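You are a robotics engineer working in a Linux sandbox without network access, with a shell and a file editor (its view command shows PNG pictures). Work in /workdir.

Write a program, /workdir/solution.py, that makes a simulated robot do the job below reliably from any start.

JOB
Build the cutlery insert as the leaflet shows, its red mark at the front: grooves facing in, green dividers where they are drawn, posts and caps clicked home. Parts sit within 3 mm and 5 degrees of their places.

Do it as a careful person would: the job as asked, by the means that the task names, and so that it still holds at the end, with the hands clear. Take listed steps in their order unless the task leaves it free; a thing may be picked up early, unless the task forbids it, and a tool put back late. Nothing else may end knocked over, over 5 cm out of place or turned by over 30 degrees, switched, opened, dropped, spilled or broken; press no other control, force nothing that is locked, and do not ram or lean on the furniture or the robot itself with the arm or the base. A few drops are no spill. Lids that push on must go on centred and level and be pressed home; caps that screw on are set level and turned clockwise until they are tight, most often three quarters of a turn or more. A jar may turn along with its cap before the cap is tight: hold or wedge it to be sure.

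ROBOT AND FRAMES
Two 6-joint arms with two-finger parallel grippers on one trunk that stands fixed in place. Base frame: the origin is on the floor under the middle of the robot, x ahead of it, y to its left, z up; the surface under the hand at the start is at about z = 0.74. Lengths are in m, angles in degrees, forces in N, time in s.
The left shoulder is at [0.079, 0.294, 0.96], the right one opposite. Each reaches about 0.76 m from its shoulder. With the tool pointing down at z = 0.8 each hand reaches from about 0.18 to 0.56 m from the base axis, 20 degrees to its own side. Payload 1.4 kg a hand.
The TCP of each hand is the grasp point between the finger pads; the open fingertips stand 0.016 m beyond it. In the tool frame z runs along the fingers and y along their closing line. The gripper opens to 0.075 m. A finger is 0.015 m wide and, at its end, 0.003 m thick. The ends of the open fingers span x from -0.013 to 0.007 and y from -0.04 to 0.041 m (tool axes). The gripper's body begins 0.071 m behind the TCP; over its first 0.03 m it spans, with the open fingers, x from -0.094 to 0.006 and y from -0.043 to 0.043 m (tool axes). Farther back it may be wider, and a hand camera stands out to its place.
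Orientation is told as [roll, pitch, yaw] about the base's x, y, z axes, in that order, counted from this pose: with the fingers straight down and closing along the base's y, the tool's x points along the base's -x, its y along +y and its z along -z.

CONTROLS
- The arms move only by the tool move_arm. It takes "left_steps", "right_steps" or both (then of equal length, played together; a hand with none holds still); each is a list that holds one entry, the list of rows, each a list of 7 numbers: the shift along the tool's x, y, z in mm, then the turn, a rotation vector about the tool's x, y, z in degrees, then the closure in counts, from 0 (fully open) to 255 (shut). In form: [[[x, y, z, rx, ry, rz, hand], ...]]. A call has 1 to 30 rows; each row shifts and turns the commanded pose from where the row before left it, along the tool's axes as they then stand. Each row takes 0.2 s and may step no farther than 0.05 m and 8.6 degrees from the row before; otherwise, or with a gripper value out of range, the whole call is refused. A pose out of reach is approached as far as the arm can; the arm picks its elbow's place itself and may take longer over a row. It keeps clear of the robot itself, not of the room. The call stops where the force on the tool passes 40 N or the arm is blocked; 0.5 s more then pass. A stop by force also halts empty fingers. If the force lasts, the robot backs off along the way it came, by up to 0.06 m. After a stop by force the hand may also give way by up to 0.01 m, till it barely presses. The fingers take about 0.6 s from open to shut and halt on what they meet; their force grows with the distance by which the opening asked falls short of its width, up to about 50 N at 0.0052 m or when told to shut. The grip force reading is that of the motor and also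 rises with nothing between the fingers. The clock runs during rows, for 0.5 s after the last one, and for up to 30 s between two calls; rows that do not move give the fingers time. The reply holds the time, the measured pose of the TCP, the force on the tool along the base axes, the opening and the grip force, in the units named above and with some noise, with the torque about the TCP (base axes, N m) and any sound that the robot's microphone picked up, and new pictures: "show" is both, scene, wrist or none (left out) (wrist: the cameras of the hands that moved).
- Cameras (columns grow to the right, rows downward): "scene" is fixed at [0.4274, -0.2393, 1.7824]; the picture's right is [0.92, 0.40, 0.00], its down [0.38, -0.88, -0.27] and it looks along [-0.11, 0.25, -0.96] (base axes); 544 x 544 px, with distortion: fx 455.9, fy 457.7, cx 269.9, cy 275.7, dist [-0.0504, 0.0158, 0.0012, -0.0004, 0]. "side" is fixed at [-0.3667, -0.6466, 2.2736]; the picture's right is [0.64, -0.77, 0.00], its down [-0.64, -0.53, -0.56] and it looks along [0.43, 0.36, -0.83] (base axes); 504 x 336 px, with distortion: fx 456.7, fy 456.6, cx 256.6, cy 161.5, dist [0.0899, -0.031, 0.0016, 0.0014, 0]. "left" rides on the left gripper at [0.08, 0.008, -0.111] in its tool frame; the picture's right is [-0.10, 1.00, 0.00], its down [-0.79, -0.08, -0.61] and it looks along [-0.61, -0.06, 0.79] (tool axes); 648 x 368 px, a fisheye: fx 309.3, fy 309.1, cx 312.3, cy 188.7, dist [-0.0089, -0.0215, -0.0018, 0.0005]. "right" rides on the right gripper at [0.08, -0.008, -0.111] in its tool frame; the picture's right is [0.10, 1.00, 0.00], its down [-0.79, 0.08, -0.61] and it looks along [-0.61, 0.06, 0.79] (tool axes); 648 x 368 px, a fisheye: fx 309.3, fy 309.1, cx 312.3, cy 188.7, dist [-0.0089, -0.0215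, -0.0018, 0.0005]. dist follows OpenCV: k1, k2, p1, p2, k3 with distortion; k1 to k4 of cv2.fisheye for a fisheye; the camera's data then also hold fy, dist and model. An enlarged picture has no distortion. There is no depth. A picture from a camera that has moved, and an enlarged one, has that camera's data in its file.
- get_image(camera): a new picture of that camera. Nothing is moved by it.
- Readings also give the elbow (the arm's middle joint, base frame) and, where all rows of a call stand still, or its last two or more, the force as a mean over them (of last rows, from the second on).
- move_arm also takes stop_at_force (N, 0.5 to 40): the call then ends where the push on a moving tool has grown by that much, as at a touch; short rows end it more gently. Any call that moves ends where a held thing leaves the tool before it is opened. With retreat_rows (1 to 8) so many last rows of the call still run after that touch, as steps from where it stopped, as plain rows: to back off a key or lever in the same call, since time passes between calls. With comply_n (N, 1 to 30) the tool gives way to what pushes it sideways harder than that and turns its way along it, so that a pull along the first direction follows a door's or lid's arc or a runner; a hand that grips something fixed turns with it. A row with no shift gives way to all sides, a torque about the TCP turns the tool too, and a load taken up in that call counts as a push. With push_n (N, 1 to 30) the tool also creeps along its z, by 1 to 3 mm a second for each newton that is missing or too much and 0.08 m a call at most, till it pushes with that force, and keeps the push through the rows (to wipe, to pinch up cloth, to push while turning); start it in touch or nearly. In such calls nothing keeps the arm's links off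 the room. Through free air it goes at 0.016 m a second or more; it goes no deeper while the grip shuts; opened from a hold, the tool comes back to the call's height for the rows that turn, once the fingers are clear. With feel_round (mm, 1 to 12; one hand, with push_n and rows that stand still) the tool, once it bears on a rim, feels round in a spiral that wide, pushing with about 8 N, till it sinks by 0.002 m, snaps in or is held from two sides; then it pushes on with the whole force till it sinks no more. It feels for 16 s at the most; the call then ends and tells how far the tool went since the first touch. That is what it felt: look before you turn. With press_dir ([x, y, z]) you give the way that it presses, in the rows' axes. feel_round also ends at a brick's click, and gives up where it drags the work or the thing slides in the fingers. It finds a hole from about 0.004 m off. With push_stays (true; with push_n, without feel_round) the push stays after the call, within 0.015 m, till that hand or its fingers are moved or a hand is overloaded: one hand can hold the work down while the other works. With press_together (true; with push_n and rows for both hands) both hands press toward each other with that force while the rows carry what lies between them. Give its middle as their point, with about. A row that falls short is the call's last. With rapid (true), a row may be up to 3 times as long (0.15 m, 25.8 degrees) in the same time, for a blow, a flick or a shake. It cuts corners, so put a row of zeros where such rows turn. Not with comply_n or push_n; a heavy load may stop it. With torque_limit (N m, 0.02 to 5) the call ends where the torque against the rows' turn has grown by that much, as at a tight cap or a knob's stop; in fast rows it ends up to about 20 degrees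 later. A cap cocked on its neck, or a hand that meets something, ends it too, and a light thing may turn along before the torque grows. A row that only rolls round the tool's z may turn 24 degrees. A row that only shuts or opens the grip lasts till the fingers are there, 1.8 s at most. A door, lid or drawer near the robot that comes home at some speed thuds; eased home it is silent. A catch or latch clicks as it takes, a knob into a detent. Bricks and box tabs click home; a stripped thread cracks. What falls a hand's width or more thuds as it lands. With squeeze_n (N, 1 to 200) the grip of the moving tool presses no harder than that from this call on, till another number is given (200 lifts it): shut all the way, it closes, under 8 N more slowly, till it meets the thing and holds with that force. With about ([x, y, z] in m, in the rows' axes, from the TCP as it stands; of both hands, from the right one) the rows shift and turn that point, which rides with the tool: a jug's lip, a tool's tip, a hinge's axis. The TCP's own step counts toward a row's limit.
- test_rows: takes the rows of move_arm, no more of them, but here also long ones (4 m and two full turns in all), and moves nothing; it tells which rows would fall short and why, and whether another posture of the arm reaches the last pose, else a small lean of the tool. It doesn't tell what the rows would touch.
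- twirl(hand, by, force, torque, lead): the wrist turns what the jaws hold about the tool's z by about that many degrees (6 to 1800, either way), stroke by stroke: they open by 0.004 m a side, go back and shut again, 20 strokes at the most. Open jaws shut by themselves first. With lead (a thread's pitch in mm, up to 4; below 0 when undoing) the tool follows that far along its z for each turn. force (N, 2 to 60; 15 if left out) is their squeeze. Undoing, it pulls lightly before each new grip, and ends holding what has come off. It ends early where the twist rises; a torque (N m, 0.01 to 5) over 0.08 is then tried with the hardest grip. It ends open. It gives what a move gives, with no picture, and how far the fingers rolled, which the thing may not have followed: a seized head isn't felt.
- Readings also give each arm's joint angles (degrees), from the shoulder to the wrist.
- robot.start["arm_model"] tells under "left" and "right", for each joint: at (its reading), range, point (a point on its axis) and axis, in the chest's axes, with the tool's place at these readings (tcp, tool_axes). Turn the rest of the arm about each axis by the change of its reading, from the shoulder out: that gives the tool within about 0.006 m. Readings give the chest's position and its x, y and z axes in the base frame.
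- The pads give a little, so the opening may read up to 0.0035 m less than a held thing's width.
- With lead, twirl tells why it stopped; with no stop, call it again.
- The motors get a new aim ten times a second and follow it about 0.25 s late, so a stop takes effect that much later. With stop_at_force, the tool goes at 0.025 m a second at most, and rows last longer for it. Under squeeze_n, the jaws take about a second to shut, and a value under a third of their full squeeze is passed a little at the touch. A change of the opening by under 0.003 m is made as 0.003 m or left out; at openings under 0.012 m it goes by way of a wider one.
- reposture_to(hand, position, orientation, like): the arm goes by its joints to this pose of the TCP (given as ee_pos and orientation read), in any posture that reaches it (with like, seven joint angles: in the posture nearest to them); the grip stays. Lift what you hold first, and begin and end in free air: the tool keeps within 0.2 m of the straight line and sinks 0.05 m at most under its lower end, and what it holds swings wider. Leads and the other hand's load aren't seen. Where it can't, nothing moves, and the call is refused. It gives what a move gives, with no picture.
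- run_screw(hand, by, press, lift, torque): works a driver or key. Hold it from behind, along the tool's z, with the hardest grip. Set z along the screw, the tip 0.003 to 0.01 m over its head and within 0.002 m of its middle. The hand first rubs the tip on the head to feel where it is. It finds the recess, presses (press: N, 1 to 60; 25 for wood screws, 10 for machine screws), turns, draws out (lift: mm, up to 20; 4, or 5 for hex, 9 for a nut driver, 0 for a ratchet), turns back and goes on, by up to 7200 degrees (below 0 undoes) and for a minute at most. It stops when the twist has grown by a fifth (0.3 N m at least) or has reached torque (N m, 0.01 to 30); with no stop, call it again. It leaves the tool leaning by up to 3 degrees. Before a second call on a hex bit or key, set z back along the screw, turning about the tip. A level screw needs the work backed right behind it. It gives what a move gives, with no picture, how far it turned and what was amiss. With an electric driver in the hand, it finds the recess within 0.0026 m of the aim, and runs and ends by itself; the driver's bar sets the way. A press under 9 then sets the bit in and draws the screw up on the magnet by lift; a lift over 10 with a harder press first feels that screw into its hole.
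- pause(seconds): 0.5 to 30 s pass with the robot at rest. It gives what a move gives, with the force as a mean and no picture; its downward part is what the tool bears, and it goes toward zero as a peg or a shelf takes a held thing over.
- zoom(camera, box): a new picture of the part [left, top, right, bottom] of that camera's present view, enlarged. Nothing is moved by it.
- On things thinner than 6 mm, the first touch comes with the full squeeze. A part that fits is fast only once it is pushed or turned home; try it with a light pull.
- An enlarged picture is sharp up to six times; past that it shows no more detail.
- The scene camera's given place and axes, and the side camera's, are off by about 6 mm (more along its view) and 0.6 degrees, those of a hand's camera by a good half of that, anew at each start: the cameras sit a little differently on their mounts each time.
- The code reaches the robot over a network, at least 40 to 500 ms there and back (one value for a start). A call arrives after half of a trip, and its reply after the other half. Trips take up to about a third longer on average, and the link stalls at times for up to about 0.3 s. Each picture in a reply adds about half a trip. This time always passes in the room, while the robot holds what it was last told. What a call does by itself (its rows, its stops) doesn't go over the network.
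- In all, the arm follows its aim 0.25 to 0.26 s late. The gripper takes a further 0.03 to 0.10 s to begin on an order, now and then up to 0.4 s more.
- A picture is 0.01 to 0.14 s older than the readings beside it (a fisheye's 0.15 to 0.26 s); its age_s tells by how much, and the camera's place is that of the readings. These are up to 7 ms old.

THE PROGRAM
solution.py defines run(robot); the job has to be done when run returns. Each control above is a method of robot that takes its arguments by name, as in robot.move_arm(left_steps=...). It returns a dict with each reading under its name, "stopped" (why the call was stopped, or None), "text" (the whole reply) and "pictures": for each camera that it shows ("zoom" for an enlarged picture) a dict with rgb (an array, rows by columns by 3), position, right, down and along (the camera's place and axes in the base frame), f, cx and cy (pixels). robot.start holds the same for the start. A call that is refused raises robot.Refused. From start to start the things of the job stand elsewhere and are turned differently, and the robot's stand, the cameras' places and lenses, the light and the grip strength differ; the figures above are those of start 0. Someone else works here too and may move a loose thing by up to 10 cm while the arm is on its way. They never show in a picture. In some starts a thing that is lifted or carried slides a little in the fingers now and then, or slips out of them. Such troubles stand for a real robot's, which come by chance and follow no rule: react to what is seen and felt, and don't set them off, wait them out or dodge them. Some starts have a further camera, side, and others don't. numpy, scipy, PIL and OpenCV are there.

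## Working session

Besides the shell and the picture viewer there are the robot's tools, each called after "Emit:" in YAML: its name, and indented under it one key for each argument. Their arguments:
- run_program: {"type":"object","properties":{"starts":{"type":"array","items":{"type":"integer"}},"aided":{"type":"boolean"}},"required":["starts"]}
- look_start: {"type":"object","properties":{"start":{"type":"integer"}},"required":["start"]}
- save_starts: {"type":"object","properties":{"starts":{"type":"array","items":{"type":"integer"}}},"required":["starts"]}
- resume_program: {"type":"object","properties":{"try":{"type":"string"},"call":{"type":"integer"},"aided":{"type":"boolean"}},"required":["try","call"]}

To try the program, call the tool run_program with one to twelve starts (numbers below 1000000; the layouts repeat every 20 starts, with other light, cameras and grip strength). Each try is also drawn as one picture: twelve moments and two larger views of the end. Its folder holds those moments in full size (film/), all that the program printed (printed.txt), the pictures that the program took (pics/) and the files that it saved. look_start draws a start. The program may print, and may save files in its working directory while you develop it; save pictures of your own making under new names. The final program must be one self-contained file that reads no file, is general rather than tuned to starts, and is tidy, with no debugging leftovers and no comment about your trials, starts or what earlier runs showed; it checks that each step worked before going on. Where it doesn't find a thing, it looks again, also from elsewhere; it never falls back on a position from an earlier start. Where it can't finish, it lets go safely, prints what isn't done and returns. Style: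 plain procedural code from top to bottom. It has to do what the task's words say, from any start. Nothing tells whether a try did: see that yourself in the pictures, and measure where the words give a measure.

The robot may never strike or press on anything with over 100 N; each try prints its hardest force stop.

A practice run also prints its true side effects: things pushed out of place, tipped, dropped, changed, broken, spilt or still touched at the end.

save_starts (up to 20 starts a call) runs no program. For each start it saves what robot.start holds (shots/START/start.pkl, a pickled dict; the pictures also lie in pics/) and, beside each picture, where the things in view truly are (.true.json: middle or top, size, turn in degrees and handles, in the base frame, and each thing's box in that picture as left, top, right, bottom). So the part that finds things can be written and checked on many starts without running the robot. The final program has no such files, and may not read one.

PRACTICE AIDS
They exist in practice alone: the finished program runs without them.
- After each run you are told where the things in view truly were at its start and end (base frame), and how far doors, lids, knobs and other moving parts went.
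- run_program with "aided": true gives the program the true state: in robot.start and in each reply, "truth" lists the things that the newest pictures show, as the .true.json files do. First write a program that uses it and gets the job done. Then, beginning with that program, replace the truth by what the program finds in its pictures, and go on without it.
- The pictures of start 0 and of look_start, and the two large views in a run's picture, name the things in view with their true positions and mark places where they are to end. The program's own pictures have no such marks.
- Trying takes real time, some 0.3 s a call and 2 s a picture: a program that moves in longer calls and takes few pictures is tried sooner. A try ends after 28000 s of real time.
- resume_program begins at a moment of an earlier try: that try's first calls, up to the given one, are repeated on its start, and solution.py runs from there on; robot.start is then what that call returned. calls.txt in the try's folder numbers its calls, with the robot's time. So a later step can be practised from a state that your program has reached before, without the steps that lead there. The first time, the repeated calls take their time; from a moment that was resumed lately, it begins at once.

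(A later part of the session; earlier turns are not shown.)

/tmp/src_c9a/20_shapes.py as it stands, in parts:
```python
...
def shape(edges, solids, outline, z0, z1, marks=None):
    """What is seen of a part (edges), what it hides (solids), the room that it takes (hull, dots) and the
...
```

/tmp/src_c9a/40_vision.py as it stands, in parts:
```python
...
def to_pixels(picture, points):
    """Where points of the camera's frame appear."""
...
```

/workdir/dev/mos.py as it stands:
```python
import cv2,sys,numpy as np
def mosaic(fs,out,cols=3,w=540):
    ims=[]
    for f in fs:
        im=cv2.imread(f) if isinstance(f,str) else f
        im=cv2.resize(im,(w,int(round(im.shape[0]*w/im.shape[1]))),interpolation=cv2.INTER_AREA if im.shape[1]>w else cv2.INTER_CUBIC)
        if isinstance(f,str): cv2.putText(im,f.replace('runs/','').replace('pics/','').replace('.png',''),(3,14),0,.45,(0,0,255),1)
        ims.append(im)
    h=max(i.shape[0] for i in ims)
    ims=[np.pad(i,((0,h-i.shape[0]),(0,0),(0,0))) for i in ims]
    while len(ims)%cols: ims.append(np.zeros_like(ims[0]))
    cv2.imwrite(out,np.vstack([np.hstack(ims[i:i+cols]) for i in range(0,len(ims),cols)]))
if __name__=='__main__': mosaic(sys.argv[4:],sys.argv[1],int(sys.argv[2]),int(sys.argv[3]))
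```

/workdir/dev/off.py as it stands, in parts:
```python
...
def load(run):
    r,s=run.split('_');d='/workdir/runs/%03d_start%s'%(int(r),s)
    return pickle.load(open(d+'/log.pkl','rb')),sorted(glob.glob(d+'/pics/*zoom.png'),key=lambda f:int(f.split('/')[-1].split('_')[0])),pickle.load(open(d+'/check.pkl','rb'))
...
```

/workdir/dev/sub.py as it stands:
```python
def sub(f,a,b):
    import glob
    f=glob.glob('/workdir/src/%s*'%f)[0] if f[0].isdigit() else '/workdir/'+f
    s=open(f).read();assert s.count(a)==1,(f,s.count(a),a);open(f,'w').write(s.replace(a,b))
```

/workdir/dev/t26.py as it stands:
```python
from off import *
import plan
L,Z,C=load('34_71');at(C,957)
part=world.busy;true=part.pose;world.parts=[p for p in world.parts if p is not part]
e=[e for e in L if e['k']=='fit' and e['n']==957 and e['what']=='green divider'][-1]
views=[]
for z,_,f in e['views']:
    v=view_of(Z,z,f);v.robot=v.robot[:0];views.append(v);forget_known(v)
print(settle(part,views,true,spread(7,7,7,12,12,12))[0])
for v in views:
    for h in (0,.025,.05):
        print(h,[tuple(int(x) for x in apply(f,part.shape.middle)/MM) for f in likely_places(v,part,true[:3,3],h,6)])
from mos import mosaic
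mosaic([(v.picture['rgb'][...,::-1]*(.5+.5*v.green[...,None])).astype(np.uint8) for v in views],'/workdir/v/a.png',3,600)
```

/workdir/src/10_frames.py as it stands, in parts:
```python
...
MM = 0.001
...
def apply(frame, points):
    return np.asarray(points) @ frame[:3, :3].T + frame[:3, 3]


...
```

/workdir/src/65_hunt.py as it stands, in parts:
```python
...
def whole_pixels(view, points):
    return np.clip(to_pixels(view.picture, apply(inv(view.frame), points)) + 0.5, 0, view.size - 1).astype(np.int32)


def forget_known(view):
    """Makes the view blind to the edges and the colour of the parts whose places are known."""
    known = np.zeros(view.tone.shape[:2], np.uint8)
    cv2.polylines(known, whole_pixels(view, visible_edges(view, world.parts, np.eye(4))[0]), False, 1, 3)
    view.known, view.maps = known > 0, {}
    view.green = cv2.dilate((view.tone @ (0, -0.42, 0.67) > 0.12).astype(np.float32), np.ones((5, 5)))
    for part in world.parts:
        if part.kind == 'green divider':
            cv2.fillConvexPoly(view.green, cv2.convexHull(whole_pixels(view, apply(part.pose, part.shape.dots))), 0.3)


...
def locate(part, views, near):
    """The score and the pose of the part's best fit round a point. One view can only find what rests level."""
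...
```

```bash
cd /workdir/dev; cat sub.py; cat off.py; cat t25.py
```

```text
def sub(f,a,b):
    import glob
    f=glob.glob('/workdir/src/%s*'%f)[0] if f[0].isdigit() else '/workdir/'+f
    s=open(f).read();assert s.count(a)==1,(f,s.count(a),a);open(f,'w').write(s.replace(a,b))
"""offline views from saved zooms"""
from plan import *
import json
np.set_printoptions(precision=2,suppress=True,linewidth=170)
def note(*a): print(*a)
def mmdeg(six): return np.r_[six[:3] / MM, six[3:] / DEG]
def load(run):
    r,s=run.split('_');d='/workdir/runs/%03d_start%s'%(int(r),s)
    return pickle.load(open(d+'/log.pkl','rb')),sorted(glob.glob(d+'/pics/*zoom.png'),key=lambda f:int(f.split('/')[-1].split('_')[0])),pickle.load(open(d+'/check.pkl','rb'))
def view_of(Z,n,frame):
    p=json.load(open(Z[n-1][:-3]+'json'));p['rgb']=cv2.imread(Z[n-1])[...,::-1];p['n']=n
    light = np.log(p['rgb'].astype(np.float32) + 14)
    red, green, blue = np.moveaxis(light, 2, 0)
    tone = np.dstack([light.mean(2), 1.2 * (red - blue), 1.5 * (green - (red + blue) / 2)])
    return SimpleNamespace(picture=p, frame=frame, tone=cv2.GaussianBlur(tone, (0, 0), 0.7), maps={},known=False,size=np.array(tone.shape[1::-1]), robot=robot_solids())
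def at(C,n):
    vars(world).update(pickle.loads(C[n]))
    for p in world.parts: p.shape=SHAPES[p.kind]
import plan;plan.note=note;plan.mmdeg=mmdeg
def overlay(views,parts,name='/workdir/v/a.png',k=2,box=None):
    ims=[]
    for v in views:
        im=(255*(cv2.resize(v.picture['rgb'][...,::-1].copy(),None,fx=k,fy=k,interpolation=cv2.INTER_CUBIC)/255.)**.6).astype(np.uint8)
        u=to_pixels(v.picture,apply(inv(v.frame),visible_edges(v,parts,np.eye(4))[0]))
        for p,q in (u+.5)*k-.5: cv2.line(im,tuple(int(a*16) for a in p*.75+q*.25),tuple(int(a*16) for a in p*.25+q*.75),(0,255,0),1,cv2.LINE_AA,4)
        ims.append(im if box is None else im[box[1]*k:box[3]*k,box[0]*k:box[2]*k])
    cv2.imwrite(name,np.hstack(ims))
from off import *
import plan
cases=[('37_87',742,672),('32_77',855,830),('34_71',957,None),('32_60',714,None),('28_2',43,None),('29_1',726,None),('37_87',976,672),('37_87',1066,672),('32_77',1027,830)]
ims=[]
for run,n,ck in [cases[int(i)] for i in sys.argv[1].split(',')]:
    L,Z,C=load(run);ck=ck or max(k for k in C if k<n);at(C,ck)
    for p in world.parts: p.fallen=getattr(p,'fallen',False)
    e=[e for e in L if e['k']=='fit' and e['n']==n and e['what']=='green divider'][-1]
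    es=[x['pose'][:3,3] for x in L if x['k']=='fit' and x['n']==n and x['what']=='green divider']
    G=[p for p in world.parts if p.kind=='green divider' and not p.done]
    t=[x['text'] for x in L if x['k']=='note' and x['n']==ck and x['text'].startswith('carry')]
    g=[x for x in L if x['k']=='fit' and x['n']>ck and x['what']=='green divider'][0]['pose']
    part=min(G,key=lambda p:norm(p.pose[:3,3]-g[:3,3]));world.parts=[p for p in world.parts if p is not part]
    views=[]
    for z,_,f in e['views']:
        v=view_of(Z,z,f);v.robot=v.robot[:0];views.append(v)
    t=time.time();sc,fr=locate(part,views,np.median(es,0)*(1,1,0));part.pose=fr
    print(run,n,round(sc,2),apply(fr,part.shape.middle)/MM,fr[2,:3],round(time.time()-t))
    if sc>0:
        overlay(views,[part],'/tmp/o_%s_%d.png'%(run,n),k=1) if len({v.size[1] for v in views})==1 else overlay(views[1:],[part],'/tmp/o_%s_%d.png'%(run,n),k=1)
```

```bash
cd /workdir/dev; python3 - <<'E'
from sub import sub
sub('65',"""        if part.kind == 'green divider':
            cv2.fillConvexPoly(view.green, cv2.convexHull(whole_pixels(view, apply(part.pose, part.shape.dots))), 0.3)
""","""        seen = apply(inv(view.frame) @ part.pose, part.shape.dots)
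        if part.kind == 'green divider' and seen[:, 2].min() > 0.05:
            cv2.fillConvexPoly(view.green, cv2.convexHull(to_pixels(view.picture, seen).astype(np.int32)), 0.3)
""")
E
timeout 500 python3 t26.py 2>&1 | cut -c1-200 | tail -12
```

```text
0
0 [(23, 202, 33), (18, 207, 37), (43, 187, 37), (18, 202, 36), (48, 187, 37), (43, 192, 36)]
0.025 [(8, 202, 58), (13, 202, 49), (28, 187, 62), (38, 172, 62), (3, 207, 62), (8, 197, 62)]
0.05 [(3, 187, 83), (-6, 202, 83), (3, 192, 74), (-1, 187, 86), (18, 177, 87), (28, 162, 87)]
0 [(-1, 22, 47), (-21, 37, 49), (-21, 32, 43), (-16, 32, 47), (-6, 17, 43), (3, 27, 49)]
0.025 [(-16, 22, 64), (-21, 52, 61), (-16, 37, 68), (-16, 32, 64), (-11, 27, 61), (-16, 37, 68)]
0.05 [(-21, 52, 89), (-26, 57, 93), (-41, 87, 97), (-36, 82, 93), (-31, 47, 89), (-16, 47, 93)]
0 [(-26, 102, 42), (-26, 102, 42), (-26, 102, 42), (3, 112, 46), (13, 107, 47), (-21, 187, 39)]
0.025 [(-36, 97, 67), (-36, 97, 67), (-41, 97, 67), (-16, 107, 72), (-56, 92, 74), (-6, 102, 72)]
0.05 [(-56, 97, 92), (-56, 97, 92), (-56, 97, 92), (-41, 97, 85), (-56, 82, 97), (-56, 82, 97)]
```

View /workdir/v/a.png

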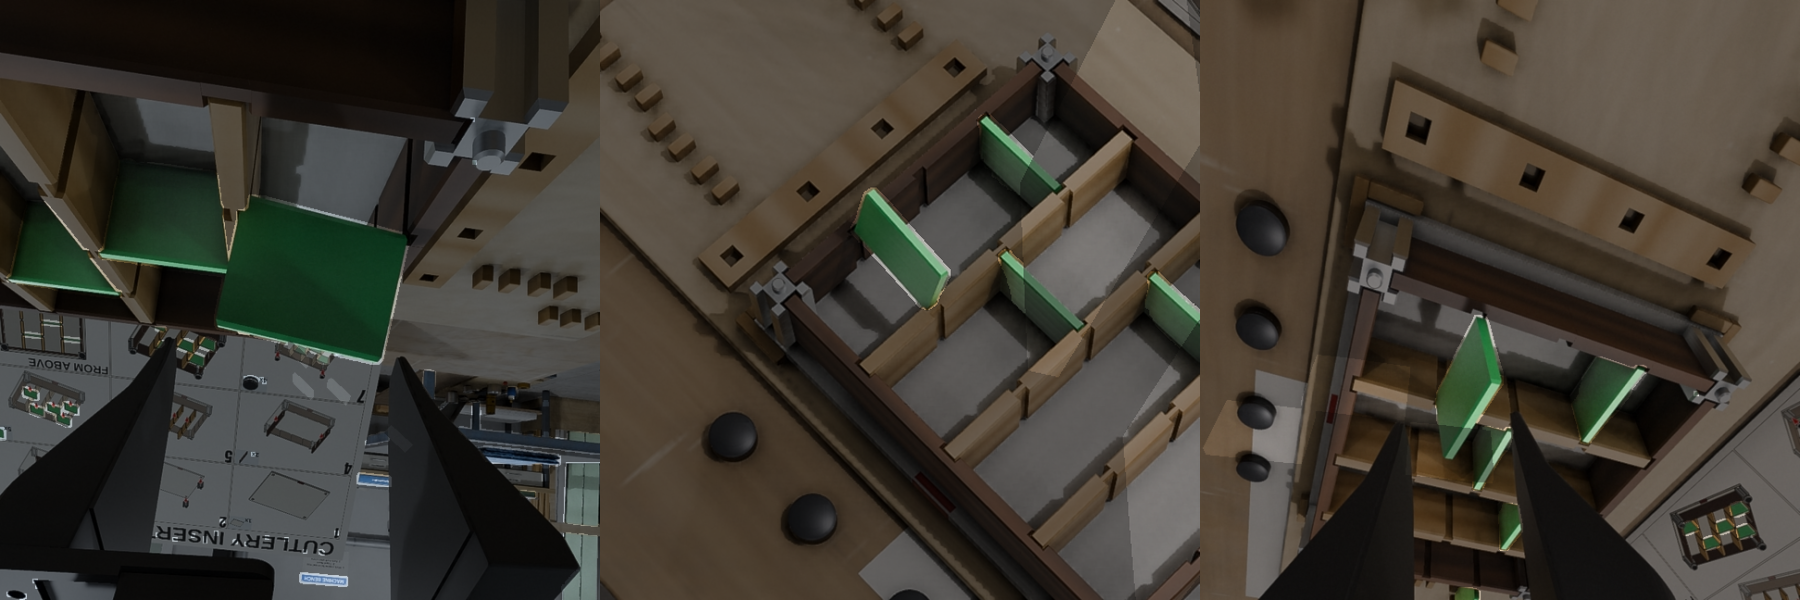

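```bash
cd /workdir/dev; python3 - <<'E' 2>&1 | cut -c1-200 | tail -22
from off import *
L,Z,C=load('34_71')
print(sorted(C)[-20:])
for e in L:
    if 940<=e['n']<=960 and e['k'] in('fit','note'):
        print(e['n'],e['k'],e.get('what',e.get('text')),[z for z,_,f in e.get('views',[])], (e['pose'][:3,3]*1000).round() if 'pose' in e else '')
E
```

```text
957 fit green divider [310, 311, 312] [-13.  66.  90.]
957 fit green divider [310, 311, 312] [-15.  69.  83.]
957 fit green divider [310, 311, 312] [-16.  69.  83.]
957 fit green divider [310, 311, 312] [-12.  69.  80.]
957 fit green divider [310, 311, 312] [-13.  69.  83.]
957 fit green divider [310, 311, 312] [-69.  43.  91.]
957 fit green divider [310, 311, 312] [-68.  43.  92.]
957 fit green divider [310, 311, 312] [-43. -11.  88.]
957 fit green divider [310, 311, 312] [-40. -12.  93.]
957 fit green divider [310, 311, 312] [21. 11. 99.]
957 fit green divider [310, 311, 312] [ 22.  10. 103.]
957 fit green divider [310, 311, 312] [ 7. 14. 97.]
957 fit green divider [310, 311, 312] [  5.  12. 102.]
957 fit green divider [310, 311, 312] [-45.  38.  71.]
957 fit green divider [310, 311, 312] [-43.  39.  77.]
957 fit green divider [310, 311, 312] [-34. 112.  66.]
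957 fit green divider [310, 311, 312] [-26. 104.  59.]
957 note fits [0.0, 0.0, 0.0, 0.28, 0.0, 0.35, 0.0, 0.0, 0.0, 0.35, 0.0, 0.41, 0.24, 0.21, 0.38, 0.37, 0.71, 0.0, 0.35, 0.25, 0.33, 0.25, 0.22, 0.0, 0.33, 0.34, 0.33, 0.31, 0.25, 0.19, 0.21, 0.18, 0.1
957 note ! found green divider 3 0.71 [-48. 100.  80.] [0.09 0.16 0.98] [] 
957 note checkpoint 957 calls+zooms [] 
957 note carry green divider left 1.9 lean 0 w 64.0 grip [ 0.    6.04 50.22] [-90. -25.   0.] to [-52.  103.5] [] 
959 fit kit [313] [-0.  0. -1.]
```

```bash
cd /workdir/dev; sed -i 's/v=view_of(Z,z,f)/v=view_of(Z,z+1,f)/' t26.py; cat >> t26.py <<'E'

t=time.time();sc,fr=locate(part,views,true[:3,3]*(1,1,0));print(sc,apply(fr,part.shape.middle)/MM,time.time()-t)
E
timeout 500 python3 t26.py 2>&1 | cut -c1-200 | tail -14
```

```text
0.6759822964668274
0 [(-31, 112, 35), (-41, 107, 50), (-36, 112, 35), (-1, 107, 28), (-51, 102, 36), (-51, 97, 43)]
0.025 [(-36, 112, 74), (-41, 97, 74), (-46, 102, 68), (-51, 107, 54), (-36, 112, 74), (-46, 102, 72)]
0.05 [(-46, 97, 99), (-46, 97, 85), (-46, 102, 99), (-41, 107, 99), (-16, 92, 78), (-41, 47, 97)]
0 [(-21, 42, 34), (-31, 62, 35), (-36, 102, 50), (-36, 92, 42), (-36, 92, 42), (-36, 92, 42)]
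0.025 [(-41, 97, 67), (-41, 97, 67), (-41, 97, 67), (-41, 87, 74), (-26, 82, 59), (-36, 87, 71)]
0.05 [(-51, 112, 92), (-51, 112, 92), (-51, 112, 92), (-46, 97, 85), (-41, 102, 96), (-36, 97, 84)]
0 [(-16, 102, 34), (-1, 102, 13), (3, 102, 43), (-26, 112, 39), (3, 92, 39), (-1, 102, 22)]
0.025 [(-16, 102, 38), (-31, 102, 59), (-16, 92, 68), (-41, 92, 67), (-11, 92, 64), (-31, 107, 53)]
0.05 [(-31, 102, 63), (-51, 97, 85), (-46, 92, 78), (-36, 87, 93), (-71, 97, 93), (-36, 97, 84)]
fits [0.34, 0.0, 0.3, 0.0, 0.0, 0.26, 0.0, 0.0, 0.0, 0.0, 0.22, 0.27, 0.24, 0.21, 0.0, 0.0, 0.67, 0.0, 0.0, 0.14, 0.0, 0.0, 0.0, 0.36, 0.3, 0.35, 0.45, 0.68, 0.27, 0.68, 0.0, 0.0, 0.3, 0.29, 0.3, 0.26
0.6780176162719727 [-47.55 100.09  79.67] 47.06787419319153
```

```bash
cd /workdir; cat dev/x4.py; cat dev/build.sh; dev/build.sh x4 37_91 158; cat src/85_caps.py src/90_run.py
```

```text
_run = run
def run(robot):
    try:
        if BLOB:
            restore(robot, BLOB); build(world.greens); let_go()
        else: _run(Spy(robot))
    except Trouble as t:
        note('TROUBLE', t); print(t)
    finally:
        dump()
_survey = survey
def survey():
    world.greens = _survey(); return world.greens
#!/bin/bash
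# build.sh EXPERIMENT [RUN_START CALL] : dev build, optionally with the world of a checkpoint
cd /workdir; cat src/*.py dev/debug.py dev/$1.py > solution.py
python3 - $2 $3 >> solution.py <<'P'
import sys,pickle,base64
if len(sys.argv)>1:
    r,s=sys.argv[1].split('_');print('BLOB =',repr(base64.b64encode(pickle.load(open('runs/%03d_start%s/check.pkl'%(int(r),s),'rb'))[int(sys.argv[2])]).decode()))
else: print('BLOB = None')
P
python3 -c "import solution" && echo built
built
# ---------------------------------------------------------------- the caps and the leaflet

def flat_picture(view, frame, x, y):
    """What the view shows on a grid in a frame's xy plane."""
    pixels = to_pixels(view.picture, apply(inv(view.frame) @ frame, np.stack([x, y, 0 * x], -1))).astype(np.float32)
    return cv2.remap(view.tone, pixels[..., 0], pixels[..., 1], cv2.INTER_LINEAR)


ANY_TURN = range(0, 360, 15)
PARKING = [place_for(spot(*at), 0, ANY_TURN) for at in [(-178, y, -12) for y in (-250, -180, -110, -40, 40, 110, 180, 250)]
           + [(140, y, 0) for y in (-275, -205, 205, 270)]]


def shoulder_distance(frame):
    return min(norm((frame[:3, 3] - shoulder(arm))[:2]) for arm in world.arms.values())


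def parking_spots(cap):
    """The free spots near the robot, each after the cost of taking the cap from there once the insert stands."""
    spots = []
    for place in PARKING:
        if shoulder_distance(place.frame) < 0.56 and is_free(place, cap):
            count = sum(len(way.grips) for _, way in ways_to_hold(cap, place.frame, usual_grips('cap'), [BUILT_INSERT]))
            spots += [(14 / count + (place.frame[0, 3] > 0), place)] if count else []
    return sorted(spots, key=first)


def park(cap):
    """Carries a cap to a free spot near the robot, or draws it to where it can be taken. Tells whether there was a way."""
    spots, ways = parking_spots(cap), ways_to_take(cap)
    options = [(carry.cost + later + norm(carry.end[:3, 3] - cap.pose[:3, 3]), carry)
               for later, place in spots for carry in islice(carries(cap, ways, place), 1)]
    if ways and not options:
        options = handovers(cap, ways, spots)
    if options:
        move(cap, min(options, key=first)[1])
        return True
    for goal in [spot(146, y) for y in range(-160, 161, 20)]:
        way, ways = (goal[:3, 3] - cap.pose[:3, 3]) * (1, 1, 0), ways_to_hold(cap, goal, usual_grips('cap'))
        costs = [carry.cost for _, place in spots[:4] for carry in islice(carries(cap, ways, place), 1)]
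        options += [(min(costs) + norm(way) / 0.012, way)] if costs else []
    for _, way in sorted(options, key=first):
        if can_drag(cap, way):
            drag(cap, way)
            return True
    return False


def gather_caps():
    """Parks one more cap that is in the way, has tipped, or is too far to take over the walls. Tells if there was none."""
    caps = [part for part in world.parts if part.kind == 'cap' and not part.home.final]
    caps = [cap for cap in caps if shoulder_distance(cap.home.frame) > 0.575 or cap.home.frame[2, 2] < 0.9
            or (abs(cap.home.frame[:2, 3]) < (0.14, 0.17)).all()]
    caps.sort(key=lambda cap: (cap is not world.busy, shoulder_distance(cap.pose)))
    return not any(park(cap) for cap in caps if not holder() or holder().part is cap)


def read_leaflet(view):
    """The places of the green dividers in the leaflet's drawing from above, or None if the view doesn't show them."""
    scale, step = 0.281, 0.5
    x, y = np.mgrid[-30:120:step, -270:10:step] * MM
    u, v = np.mgrid[-130:130:step / scale, -160:160:step / scale]
    walls = (abs(u) < 113) & (abs(v) < 143) & ((abs(u) > 103) | (abs(v) > 133))
    posts = np.hypot(abs(u) - 108, abs(v) - 138) < 14
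    pales = (abs(u) < 103) & (abs(v) < 80) & (abs((v + 34.5) % 69 - 34.5) < 5)
    drawing = cv2.GaussianBlur(-np.maximum(walls | posts, 0.5 * pales).astype(np.float32), (0, 0), 1)
    matches = []
    for angle in range(-6, 7):
        picture = flat_picture(view, pose((0.222, -0.135, 0), turn('z', angle)) @ pose((-0.222, 0.135, 0)) @ LEAFLET, x, y)
        matches.append((*cv2.minMaxLoc(cv2.matchTemplate(picture[..., 0], drawing, cv2.TM_CCOEFF_NORMED))[1::2], picture))
    likeness, (column, row), picture = max(matches, key=first)
    light, _, green = np.moveaxis(picture[row:row + u.shape[0], column:column + u.shape[1]], 2, 0)
    ink, slots = green - light, list(product((52, 0, -52), (103.5, 34.5, -34.5, -103.5)))
    marks = np.array([np.median(ink[(abs(u - a) < 3) & (abs(v - b) < 20)]) - np.median(ink[(abs(abs(u - a) - 22) < 6) & (abs(v - b) < 20)])
                      for a, b in slots])
    order = np.argsort(-marks)
    note('leaflet', round(likeness, 2), marks)
    if likeness > 0.6 and marks[order[4]] > 0.15 and marks[order[5]] < 0.4 * marks[order[4]]:
        return [slots[i] for i in sorted(order[:5])]
    return None


def green_places():
    """Reads from the leaflet where the green dividers go, counted from the plate's red mark."""
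    x, y = np.meshgrid((-0.118, -0.116, 0.116, 0.118), (-0.006, 0, 0.006))
    _, warm, green = flat_picture(view_from('scene', box_corners(np.eye(4), x[0], y[:, 0], (0.01,))), pose((0, 0, 0.01)), x, y).T
    facing = -np.sign(((warm - green) * x.T).sum())
    for camera in ('scene', *SIDE):
        free_view(camera)
        slots = read_leaflet(view_from(camera, box_corners(LEAFLET, (-0.03, 0.12), (-0.27, 0.01), (0,))))
        if slots:
            return sorted(((x * facing, y * facing) for x, y in slots), reverse=True)
    raise Trouble('the leaflet cannot be read')


# ---------------------------------------------------------------- the job

def seat(part):
    """Presses a part home with the fingertips if it stands proud or has not clicked."""
    end, clicking = part.home.frame, part.kind in CLICKING
    for forces in ((24, 31, 37), (32, 38, 44), (38, 44, 48), None):
        proud = height_over(part, end)
        if proud < 1.8 * MM and (part.clicked or not clicking) or proud < 0.8 * MM and not forces:
            break
        if not forces:
            raise Trouble(f'the {part.kind} does not go home')
        arm, tip = touch(part)
        if not clicking:
            glide(arm, raised(true_tool(arm), min(-(part.pose - end)[2, 3], 0)), 0.004, False)
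        press(arm, tip, part, forces if clicking else (7,))
        if part.kind == 'post':
            set_fingers(arm, 20)
        glide(arm, raised(true_tool(arm), 0.025 + proud), 0.006, False)
        check_put(arm, part)
    part.pose, part.slack, part.done = end, spread(0.3, 0.3, 0.2, 0.3, 0.1, 0.15), True


def fit_in(kind, place, stations=()):
    """One step toward having a part of this kind at home in that place. Tells whether it is."""
    if any(part.done and norm(part.pose[:3, 3] - place.frame[:3, 3]) < 0.01 for part in world.parts): return True
    parts = [part for part in world.parts if part.kind == kind and not part.done]
    for part in parts:
        if part.home.final and not holder():
            seat(part)
            return True
    if holder():
        parts, stations = [holder().part], [*stations, holder().part.home]
        if parts[0].kind != kind:
            place, stations = parts[0].home, ()
    if gather_caps():
        route = best_route([part for part in parts if part.fallen] or parts, place, stations) or best_route(parts, place, stations)
        if route:
            move(*route)
        elif holder() or not any(draw_clear(part) for part in parts if part.fallen):
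            world.busy = max(parts, key=lambda part: part.fallen)
            raise Trouble(f'no hand can bring a {kind} to its place')
    return False


def back_off():
    """Lifts the hands clear. Fingers that hold nothing for sure are opened first."""
    for arm in world.arms.values():
        if arm.opening < 2 * MM:
            arm.part = None
        with suppress(Trouble):
            if not arm.part and arm.closure == 255 and arm.opening > 2 * MM:
                set_fingers(arm, opening_for(arm.opening / MM))
            lowest = (arm.part.pose if arm.part else raised(true_tool(arm), -0.016))[2, 3]
            if lowest < 0.075:
                glide(arm, raised(true_tool(arm), 0.08 - lowest), 0.008, False)


def recover():
    """After a setback: lifts the hands clear and finds the part that was being handled."""
    back_off()
    if holder():
        check_hold(holder())
    elif world.busy and not world.busy.done:
        find_again(world.busy)


def persist(step, *arguments):
    """Repeats a step until it tells that all is done, recovering from what goes wrong on the way."""
    world.setbacks, world.busy, troubled = 0, None, False
    for _ in range(30):
        try:
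            if troubled:
                recover()
            troubled = False
            if step(*arguments):
                return
        except Trouble as trouble:
            note('! trouble', trouble)
            world.setbacks, troubled = world.setbacks + 1, True
            if world.setbacks > 8:
                raise
    raise Trouble('the work does not get on')


def build(greens):
    corners, quarters, either = ((108, -138), (108, 138), (-108, -138), (-108, 138)), (0, 90, 180, 270), (0, 180)
    holes = [place_for(spot(x, y, 10), 9, quarters) for x, y in corners[2:]]
    on_plate = [place_for(spot(x, y, 10, yaw)) for x, y, yaw in product((-65, -45, -25, 0), (-35, 0, 35), range(-135, 136, 15))]
    grooves = [place_for(spot(0, -69, 10), 50, either)]
    near_grooves = [place_for(spot(-52, y, 10, 90), 50, either) for y in (-103.5, -34.5, 34.5)]
    leans = range(0, 25, 4)
    for x, y in corners:
        persist(fit_in, 'post', place_for(spot(x, y, 10), 9, quarters, True), holes * (x > 0))
    world.parts[0].slack = spread(1, 1, 0.2, 0, 0, 0.1)  # from here on the posts are the finer marks
    persist(fit_in, 'long wall', place_for(spot(108, 0, 10, 90), 50, (0,), True, leans), on_plate)
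    persist(fit_in, 'long wall', place_for(spot(-108, 0, 10, -90), 50, (0,), True), on_plate)
    persist(fit_in, 'short wall', place_for(spot(0, -138, 10, 0), 50, (0,), True), on_plate)
    persist(fit_in, 'short wall', place_for(spot(0, 138, 10, 180), 50, (0,), True), on_plate)
    for y in (69, 0, -69):
        persist(fit_in, 'pale divider', place_for(spot(0, y, 10), 50, either, True), grooves * (y > -69))
    for x, y in greens:
        persist(fit_in, 'green divider', place_for(spot(x, y, 10, 90), 50, either, True, leans), near_grooves)
    for x, y in corners:
        persist(fit_in, 'cap', place_for(spot(x, y, 60.7), 6.5, ANY_TURN, True))


def survey():
    """Finds the caps and the walls' grooved sides, and gets to know the hands. Gives the green dividers' places."""
    for wall in [part for part in world.parts if 'wall' in part.kind]:
        face_grooves(wall)
    for y in (-0.1, -0.1, 0.1, 0.1):
        world.parts.append(new_part('cap', hunt('cap', (0.15, y, 0), True)))
    greens = green_places()
    for arm in world.arms.values():
        watch(arm)
        measure_fingertips(arm)
        watch(arm)
    return greens


def let_go():
    """Puts down what a hand still holds, and brings both hands clear."""
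    back_off()
    route = holder() and best_route([holder().part], holder().part.home)
    if route:
        with suppress(Trouble):
            move(*route)
    arm = holder()
    if arm:
        drops = np.arange(0, 0.3, 0.002)
        room = clearance(pose(np.outer(drops, (0, 0, -1))) @ arm.part.pose, arm.part.shape.dots, arm.part)
        with suppress(Trouble):
            glide(arm, raised(true_tool(arm), -drops[np.argmax(room < 0.001)]), 0.006, False)
        arm.part = None
        back_off()
    for arm in world.arms.values():
        with suppress(Trouble):
            travel(arm, OUT_OF_VIEW)


def run(robot):
    start_up(robot)
    try:
        find_kit()
        build(survey())
    except Trouble as trouble:
        missing = {kind: count - sum(part.done for part in world.parts if part.kind == kind) for kind, count in COUNTS.items()}
        print(f'Stopped, as {trouble}. Not fitted:', ', '.join(f'{count} x {kind}' for kind, count in missing.items() if count))
    let_go()
```

Emit:
resume_program:
  try: "037_start91"
  call: 158

```text
start 91: the program ran to its end; ended at 1518 s after 1070 calls; force stops 0; side effects: none; picture: runs/038_start91/film.png
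truly, at the start (base frame, m): long dark wall middle [0.57, 0.362, 0.777], turned 0.0 degrees; short dark wall middle [0.54, 0.28, 0.777], turned 0.0 degrees; long dark wall middle [0.57, 0.321, 0.777], turned 0.0 degrees; short dark wall middle [0.54, 0.239, 0.777], turned 0.0 degrees; pale long divider middle [0.54, -0.28, 0.777], turned 0.0 degrees; pale long divider middle [0.54, -0.321, 0.777], turned 0.0 degrees; pale long divider middle [0.54, -0.362, 0.777], turned 0.0 degrees; green cross divider middle [0.43, -0.212, 0.777], turned -90.0 degrees; green cross divider middle [0.475, -0.212, 0.777], turned -90.0 degrees; green cross divider middle [0.52, -0.212, 0.777], turned -90.0 degrees; green cross divider middle [0.565, -0.212, 0.777], turned -90.0 degrees; green cross divider middle [0.61, -0.212, 0.777], turned -90.0 degrees; slotted corner post middle [0.435, 0.192, 0.786], turned -90.0 degrees; black post cap middle [0.7, 0.103, 0.758], turned -15.0 degrees; slotted corner post middle [0.497, 0.192, 0.786], turned -90.0 degrees; black post cap middle [0.71, 0.035, 0.758], turned -90.0 degrees
truly, at the end (base frame, m): long dark wall middle [0.432, 0.0, 0.787], turned -90.0 degrees; short dark wall middle [0.54, 0.138, 0.787], turned -180.0 degrees; long dark wall middle [0.648, 0.001, 0.787], turned 90.0 degrees; short dark wall middle [0.54, -0.138, 0.787], turned 0.0 degrees; pale long divider middle [0.539, 0.069, 0.787], turned 0.0 degrees; pale long divider middle [0.539, 0.001, 0.787], turned 0.0 degrees; pale long divider middle [0.54, -0.068, 0.787], turned 0.0 degrees; green cross divider middle [0.591, 0.104, 0.787], turned -90.0 degrees; green cross divider middle [0.489, -0.102, 0.787], turned -90.0 degrees; green cross divider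 middle [0.592, -0.034, 0.787], turned -90.0 degrees; green cross divider middle [0.539, 0.035, 0.787], turned -90.0 degrees; green cross divider middle [0.488, 0.104, 0.787], turned -90.0 degrees; slotted corner post middle [0.648, -0.137, 0.786], turned -180.0 degrees; black post cap middle [0.432, 0.138, 0.819], turned -13.0 degrees; slotted corner post middle [0.432, -0.138, 0.786], turned -90.0 degrees; black post cap middle [0.432, -0.138, 0.819], turned -95.0 degrees
```

```bash
cd /workdir; python3 dev/st.py 38 20 | cut -c1-170; python3 dev/show.py 38_91 -k note | grep -i -E "drag|push|touch|cap" | head -30 | cut -c1-150
```

```text
038_start91 calls 1070 nudges 315 p31 p26 p26 p32 c26 c32 c26 c20
     n0 touch cap left [ 20. 69. 63. 4. 107. -73.] [ 3.01 21.79 -7.58]
     n22 ! found cap 3 0.8 [149. 110. 6.] [ 0.01 -0.01 1. ]
     n87 [221] post right 1.4 w 26.0 to[108.-138.]: shift [10.8 -0.4 10.7 -0.1 -5.3 -0.6] 0.58
     n120 post right 1.4 w 26.0 to[108.-138.]: the arm was blocked; the command []
     n126 touch post right [15. 57. 57. 27. 89. 3.] [ 0. 0. -1.]
     n136 post right 1.4 w 26.0 to[108.-138.]: the arm was blocked; the command ['heard: snap']
     n344 long wall right 14.0 lean 24 w 10.0 to[108.0.]: 2 landings
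     n413 travel right lacking 1
     n521 [965] pale divider right 2.0 w 10.0 to[0.69.]: shift [ 0.6 -0.1  2.7  0.   8.2 -0. ] 0.52
     n787 green divider right 13.5 lean 24 w 6.0 to[52.103.5]: 9 landings
     n991 cap left 1.6 w 28.0 to[108.138.]: the arm was blocked; the command ['heard: snap']
n0 touch cap left [ 20.  69.  63.   4. 107. -73.] [ 3.01 21.79 -7.58]
n12 dragged [ -5.35 -38.72  -0.  ] [ -4.53 -30.38   0.49] [-4.1, 3.0, 3.2]
n22 marks cap [0.38 0.01]
n22 ! found cap 3 0.8 [149. 110.   6.] [ 0.01 -0.01  1.  ]
n22 cap at [148.7  109.46   0.05]
n22 carry cap left 3.8 lean 0 w 28.0 grip [-9.36  0.   18.76] [  0. -45.   0.] to [-178.  250.]
n46 put cap [ 3.9  -1.45  0.22  0.06 -0.07 -0.01]
n126 touch post right [15. 57. 57. 27. 89.  3.] [ 0.  0. -1.]
n922 carry cap right 1.4 lean 0 w 28.0 grip [-8.19 -2.19 19.26] [ 15. -40.   0.] to [ 108. -138.]
n955 put cap [ 0.24  0.23 -0.04  0.18 -0.14  0.  ]
n955 carry cap left 1.6 lean 0 w 28.0 grip [-2.19  8.19 19.26] [-75. -40.  -0.] to [108. 138.]
n997 put cap [ 0.41 -0.13 -0.22  0.03 -0.16  0.  ]
n997 carry cap right 0.0 lean 0 w 28.0 grip [-2.4  -1.39 19.47] [ 30. -10.   0.] to [-108. -138.]
n1031 put cap [ 0.18  0.09  0.08 -0.35 -0.25  0.  ]
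n1031 carry cap left 0.0 lean 0 w 28.0 grip [-2.77  0.   19.47] [  0. -10.   0.] to [-108.  138.]
n1068 put cap [ 0.32  0.07 -0.    0.07 -0.11 -0.  ]
```

View /workdir/runs/038_start91/film.png

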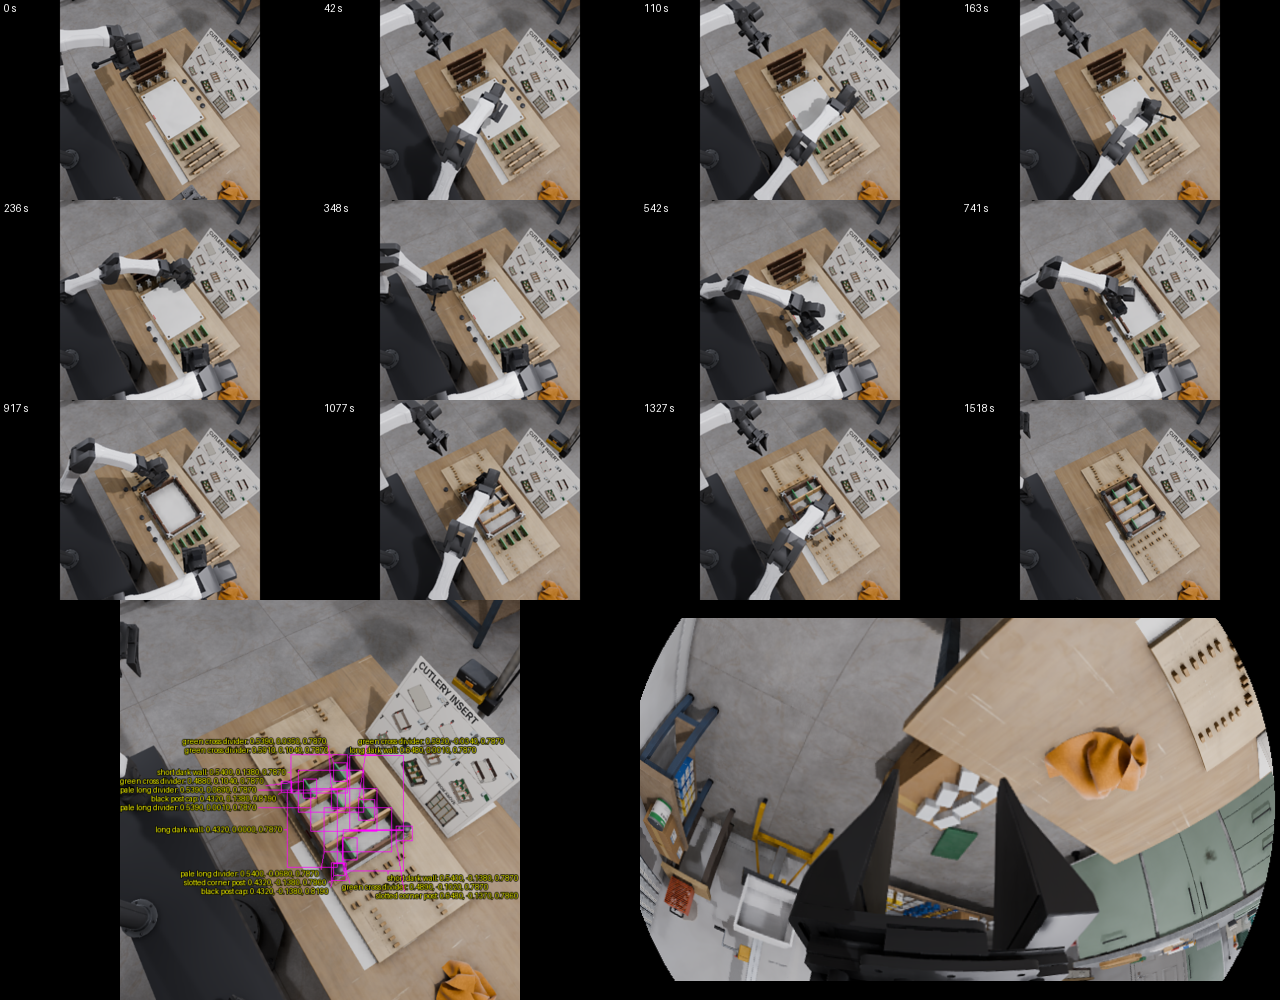

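```bash
cd /workdir; rm -rf /tmp/src_c10a; cp -r src /tmp/src_c10a; dev/build.sh x4
```

```text
built
```

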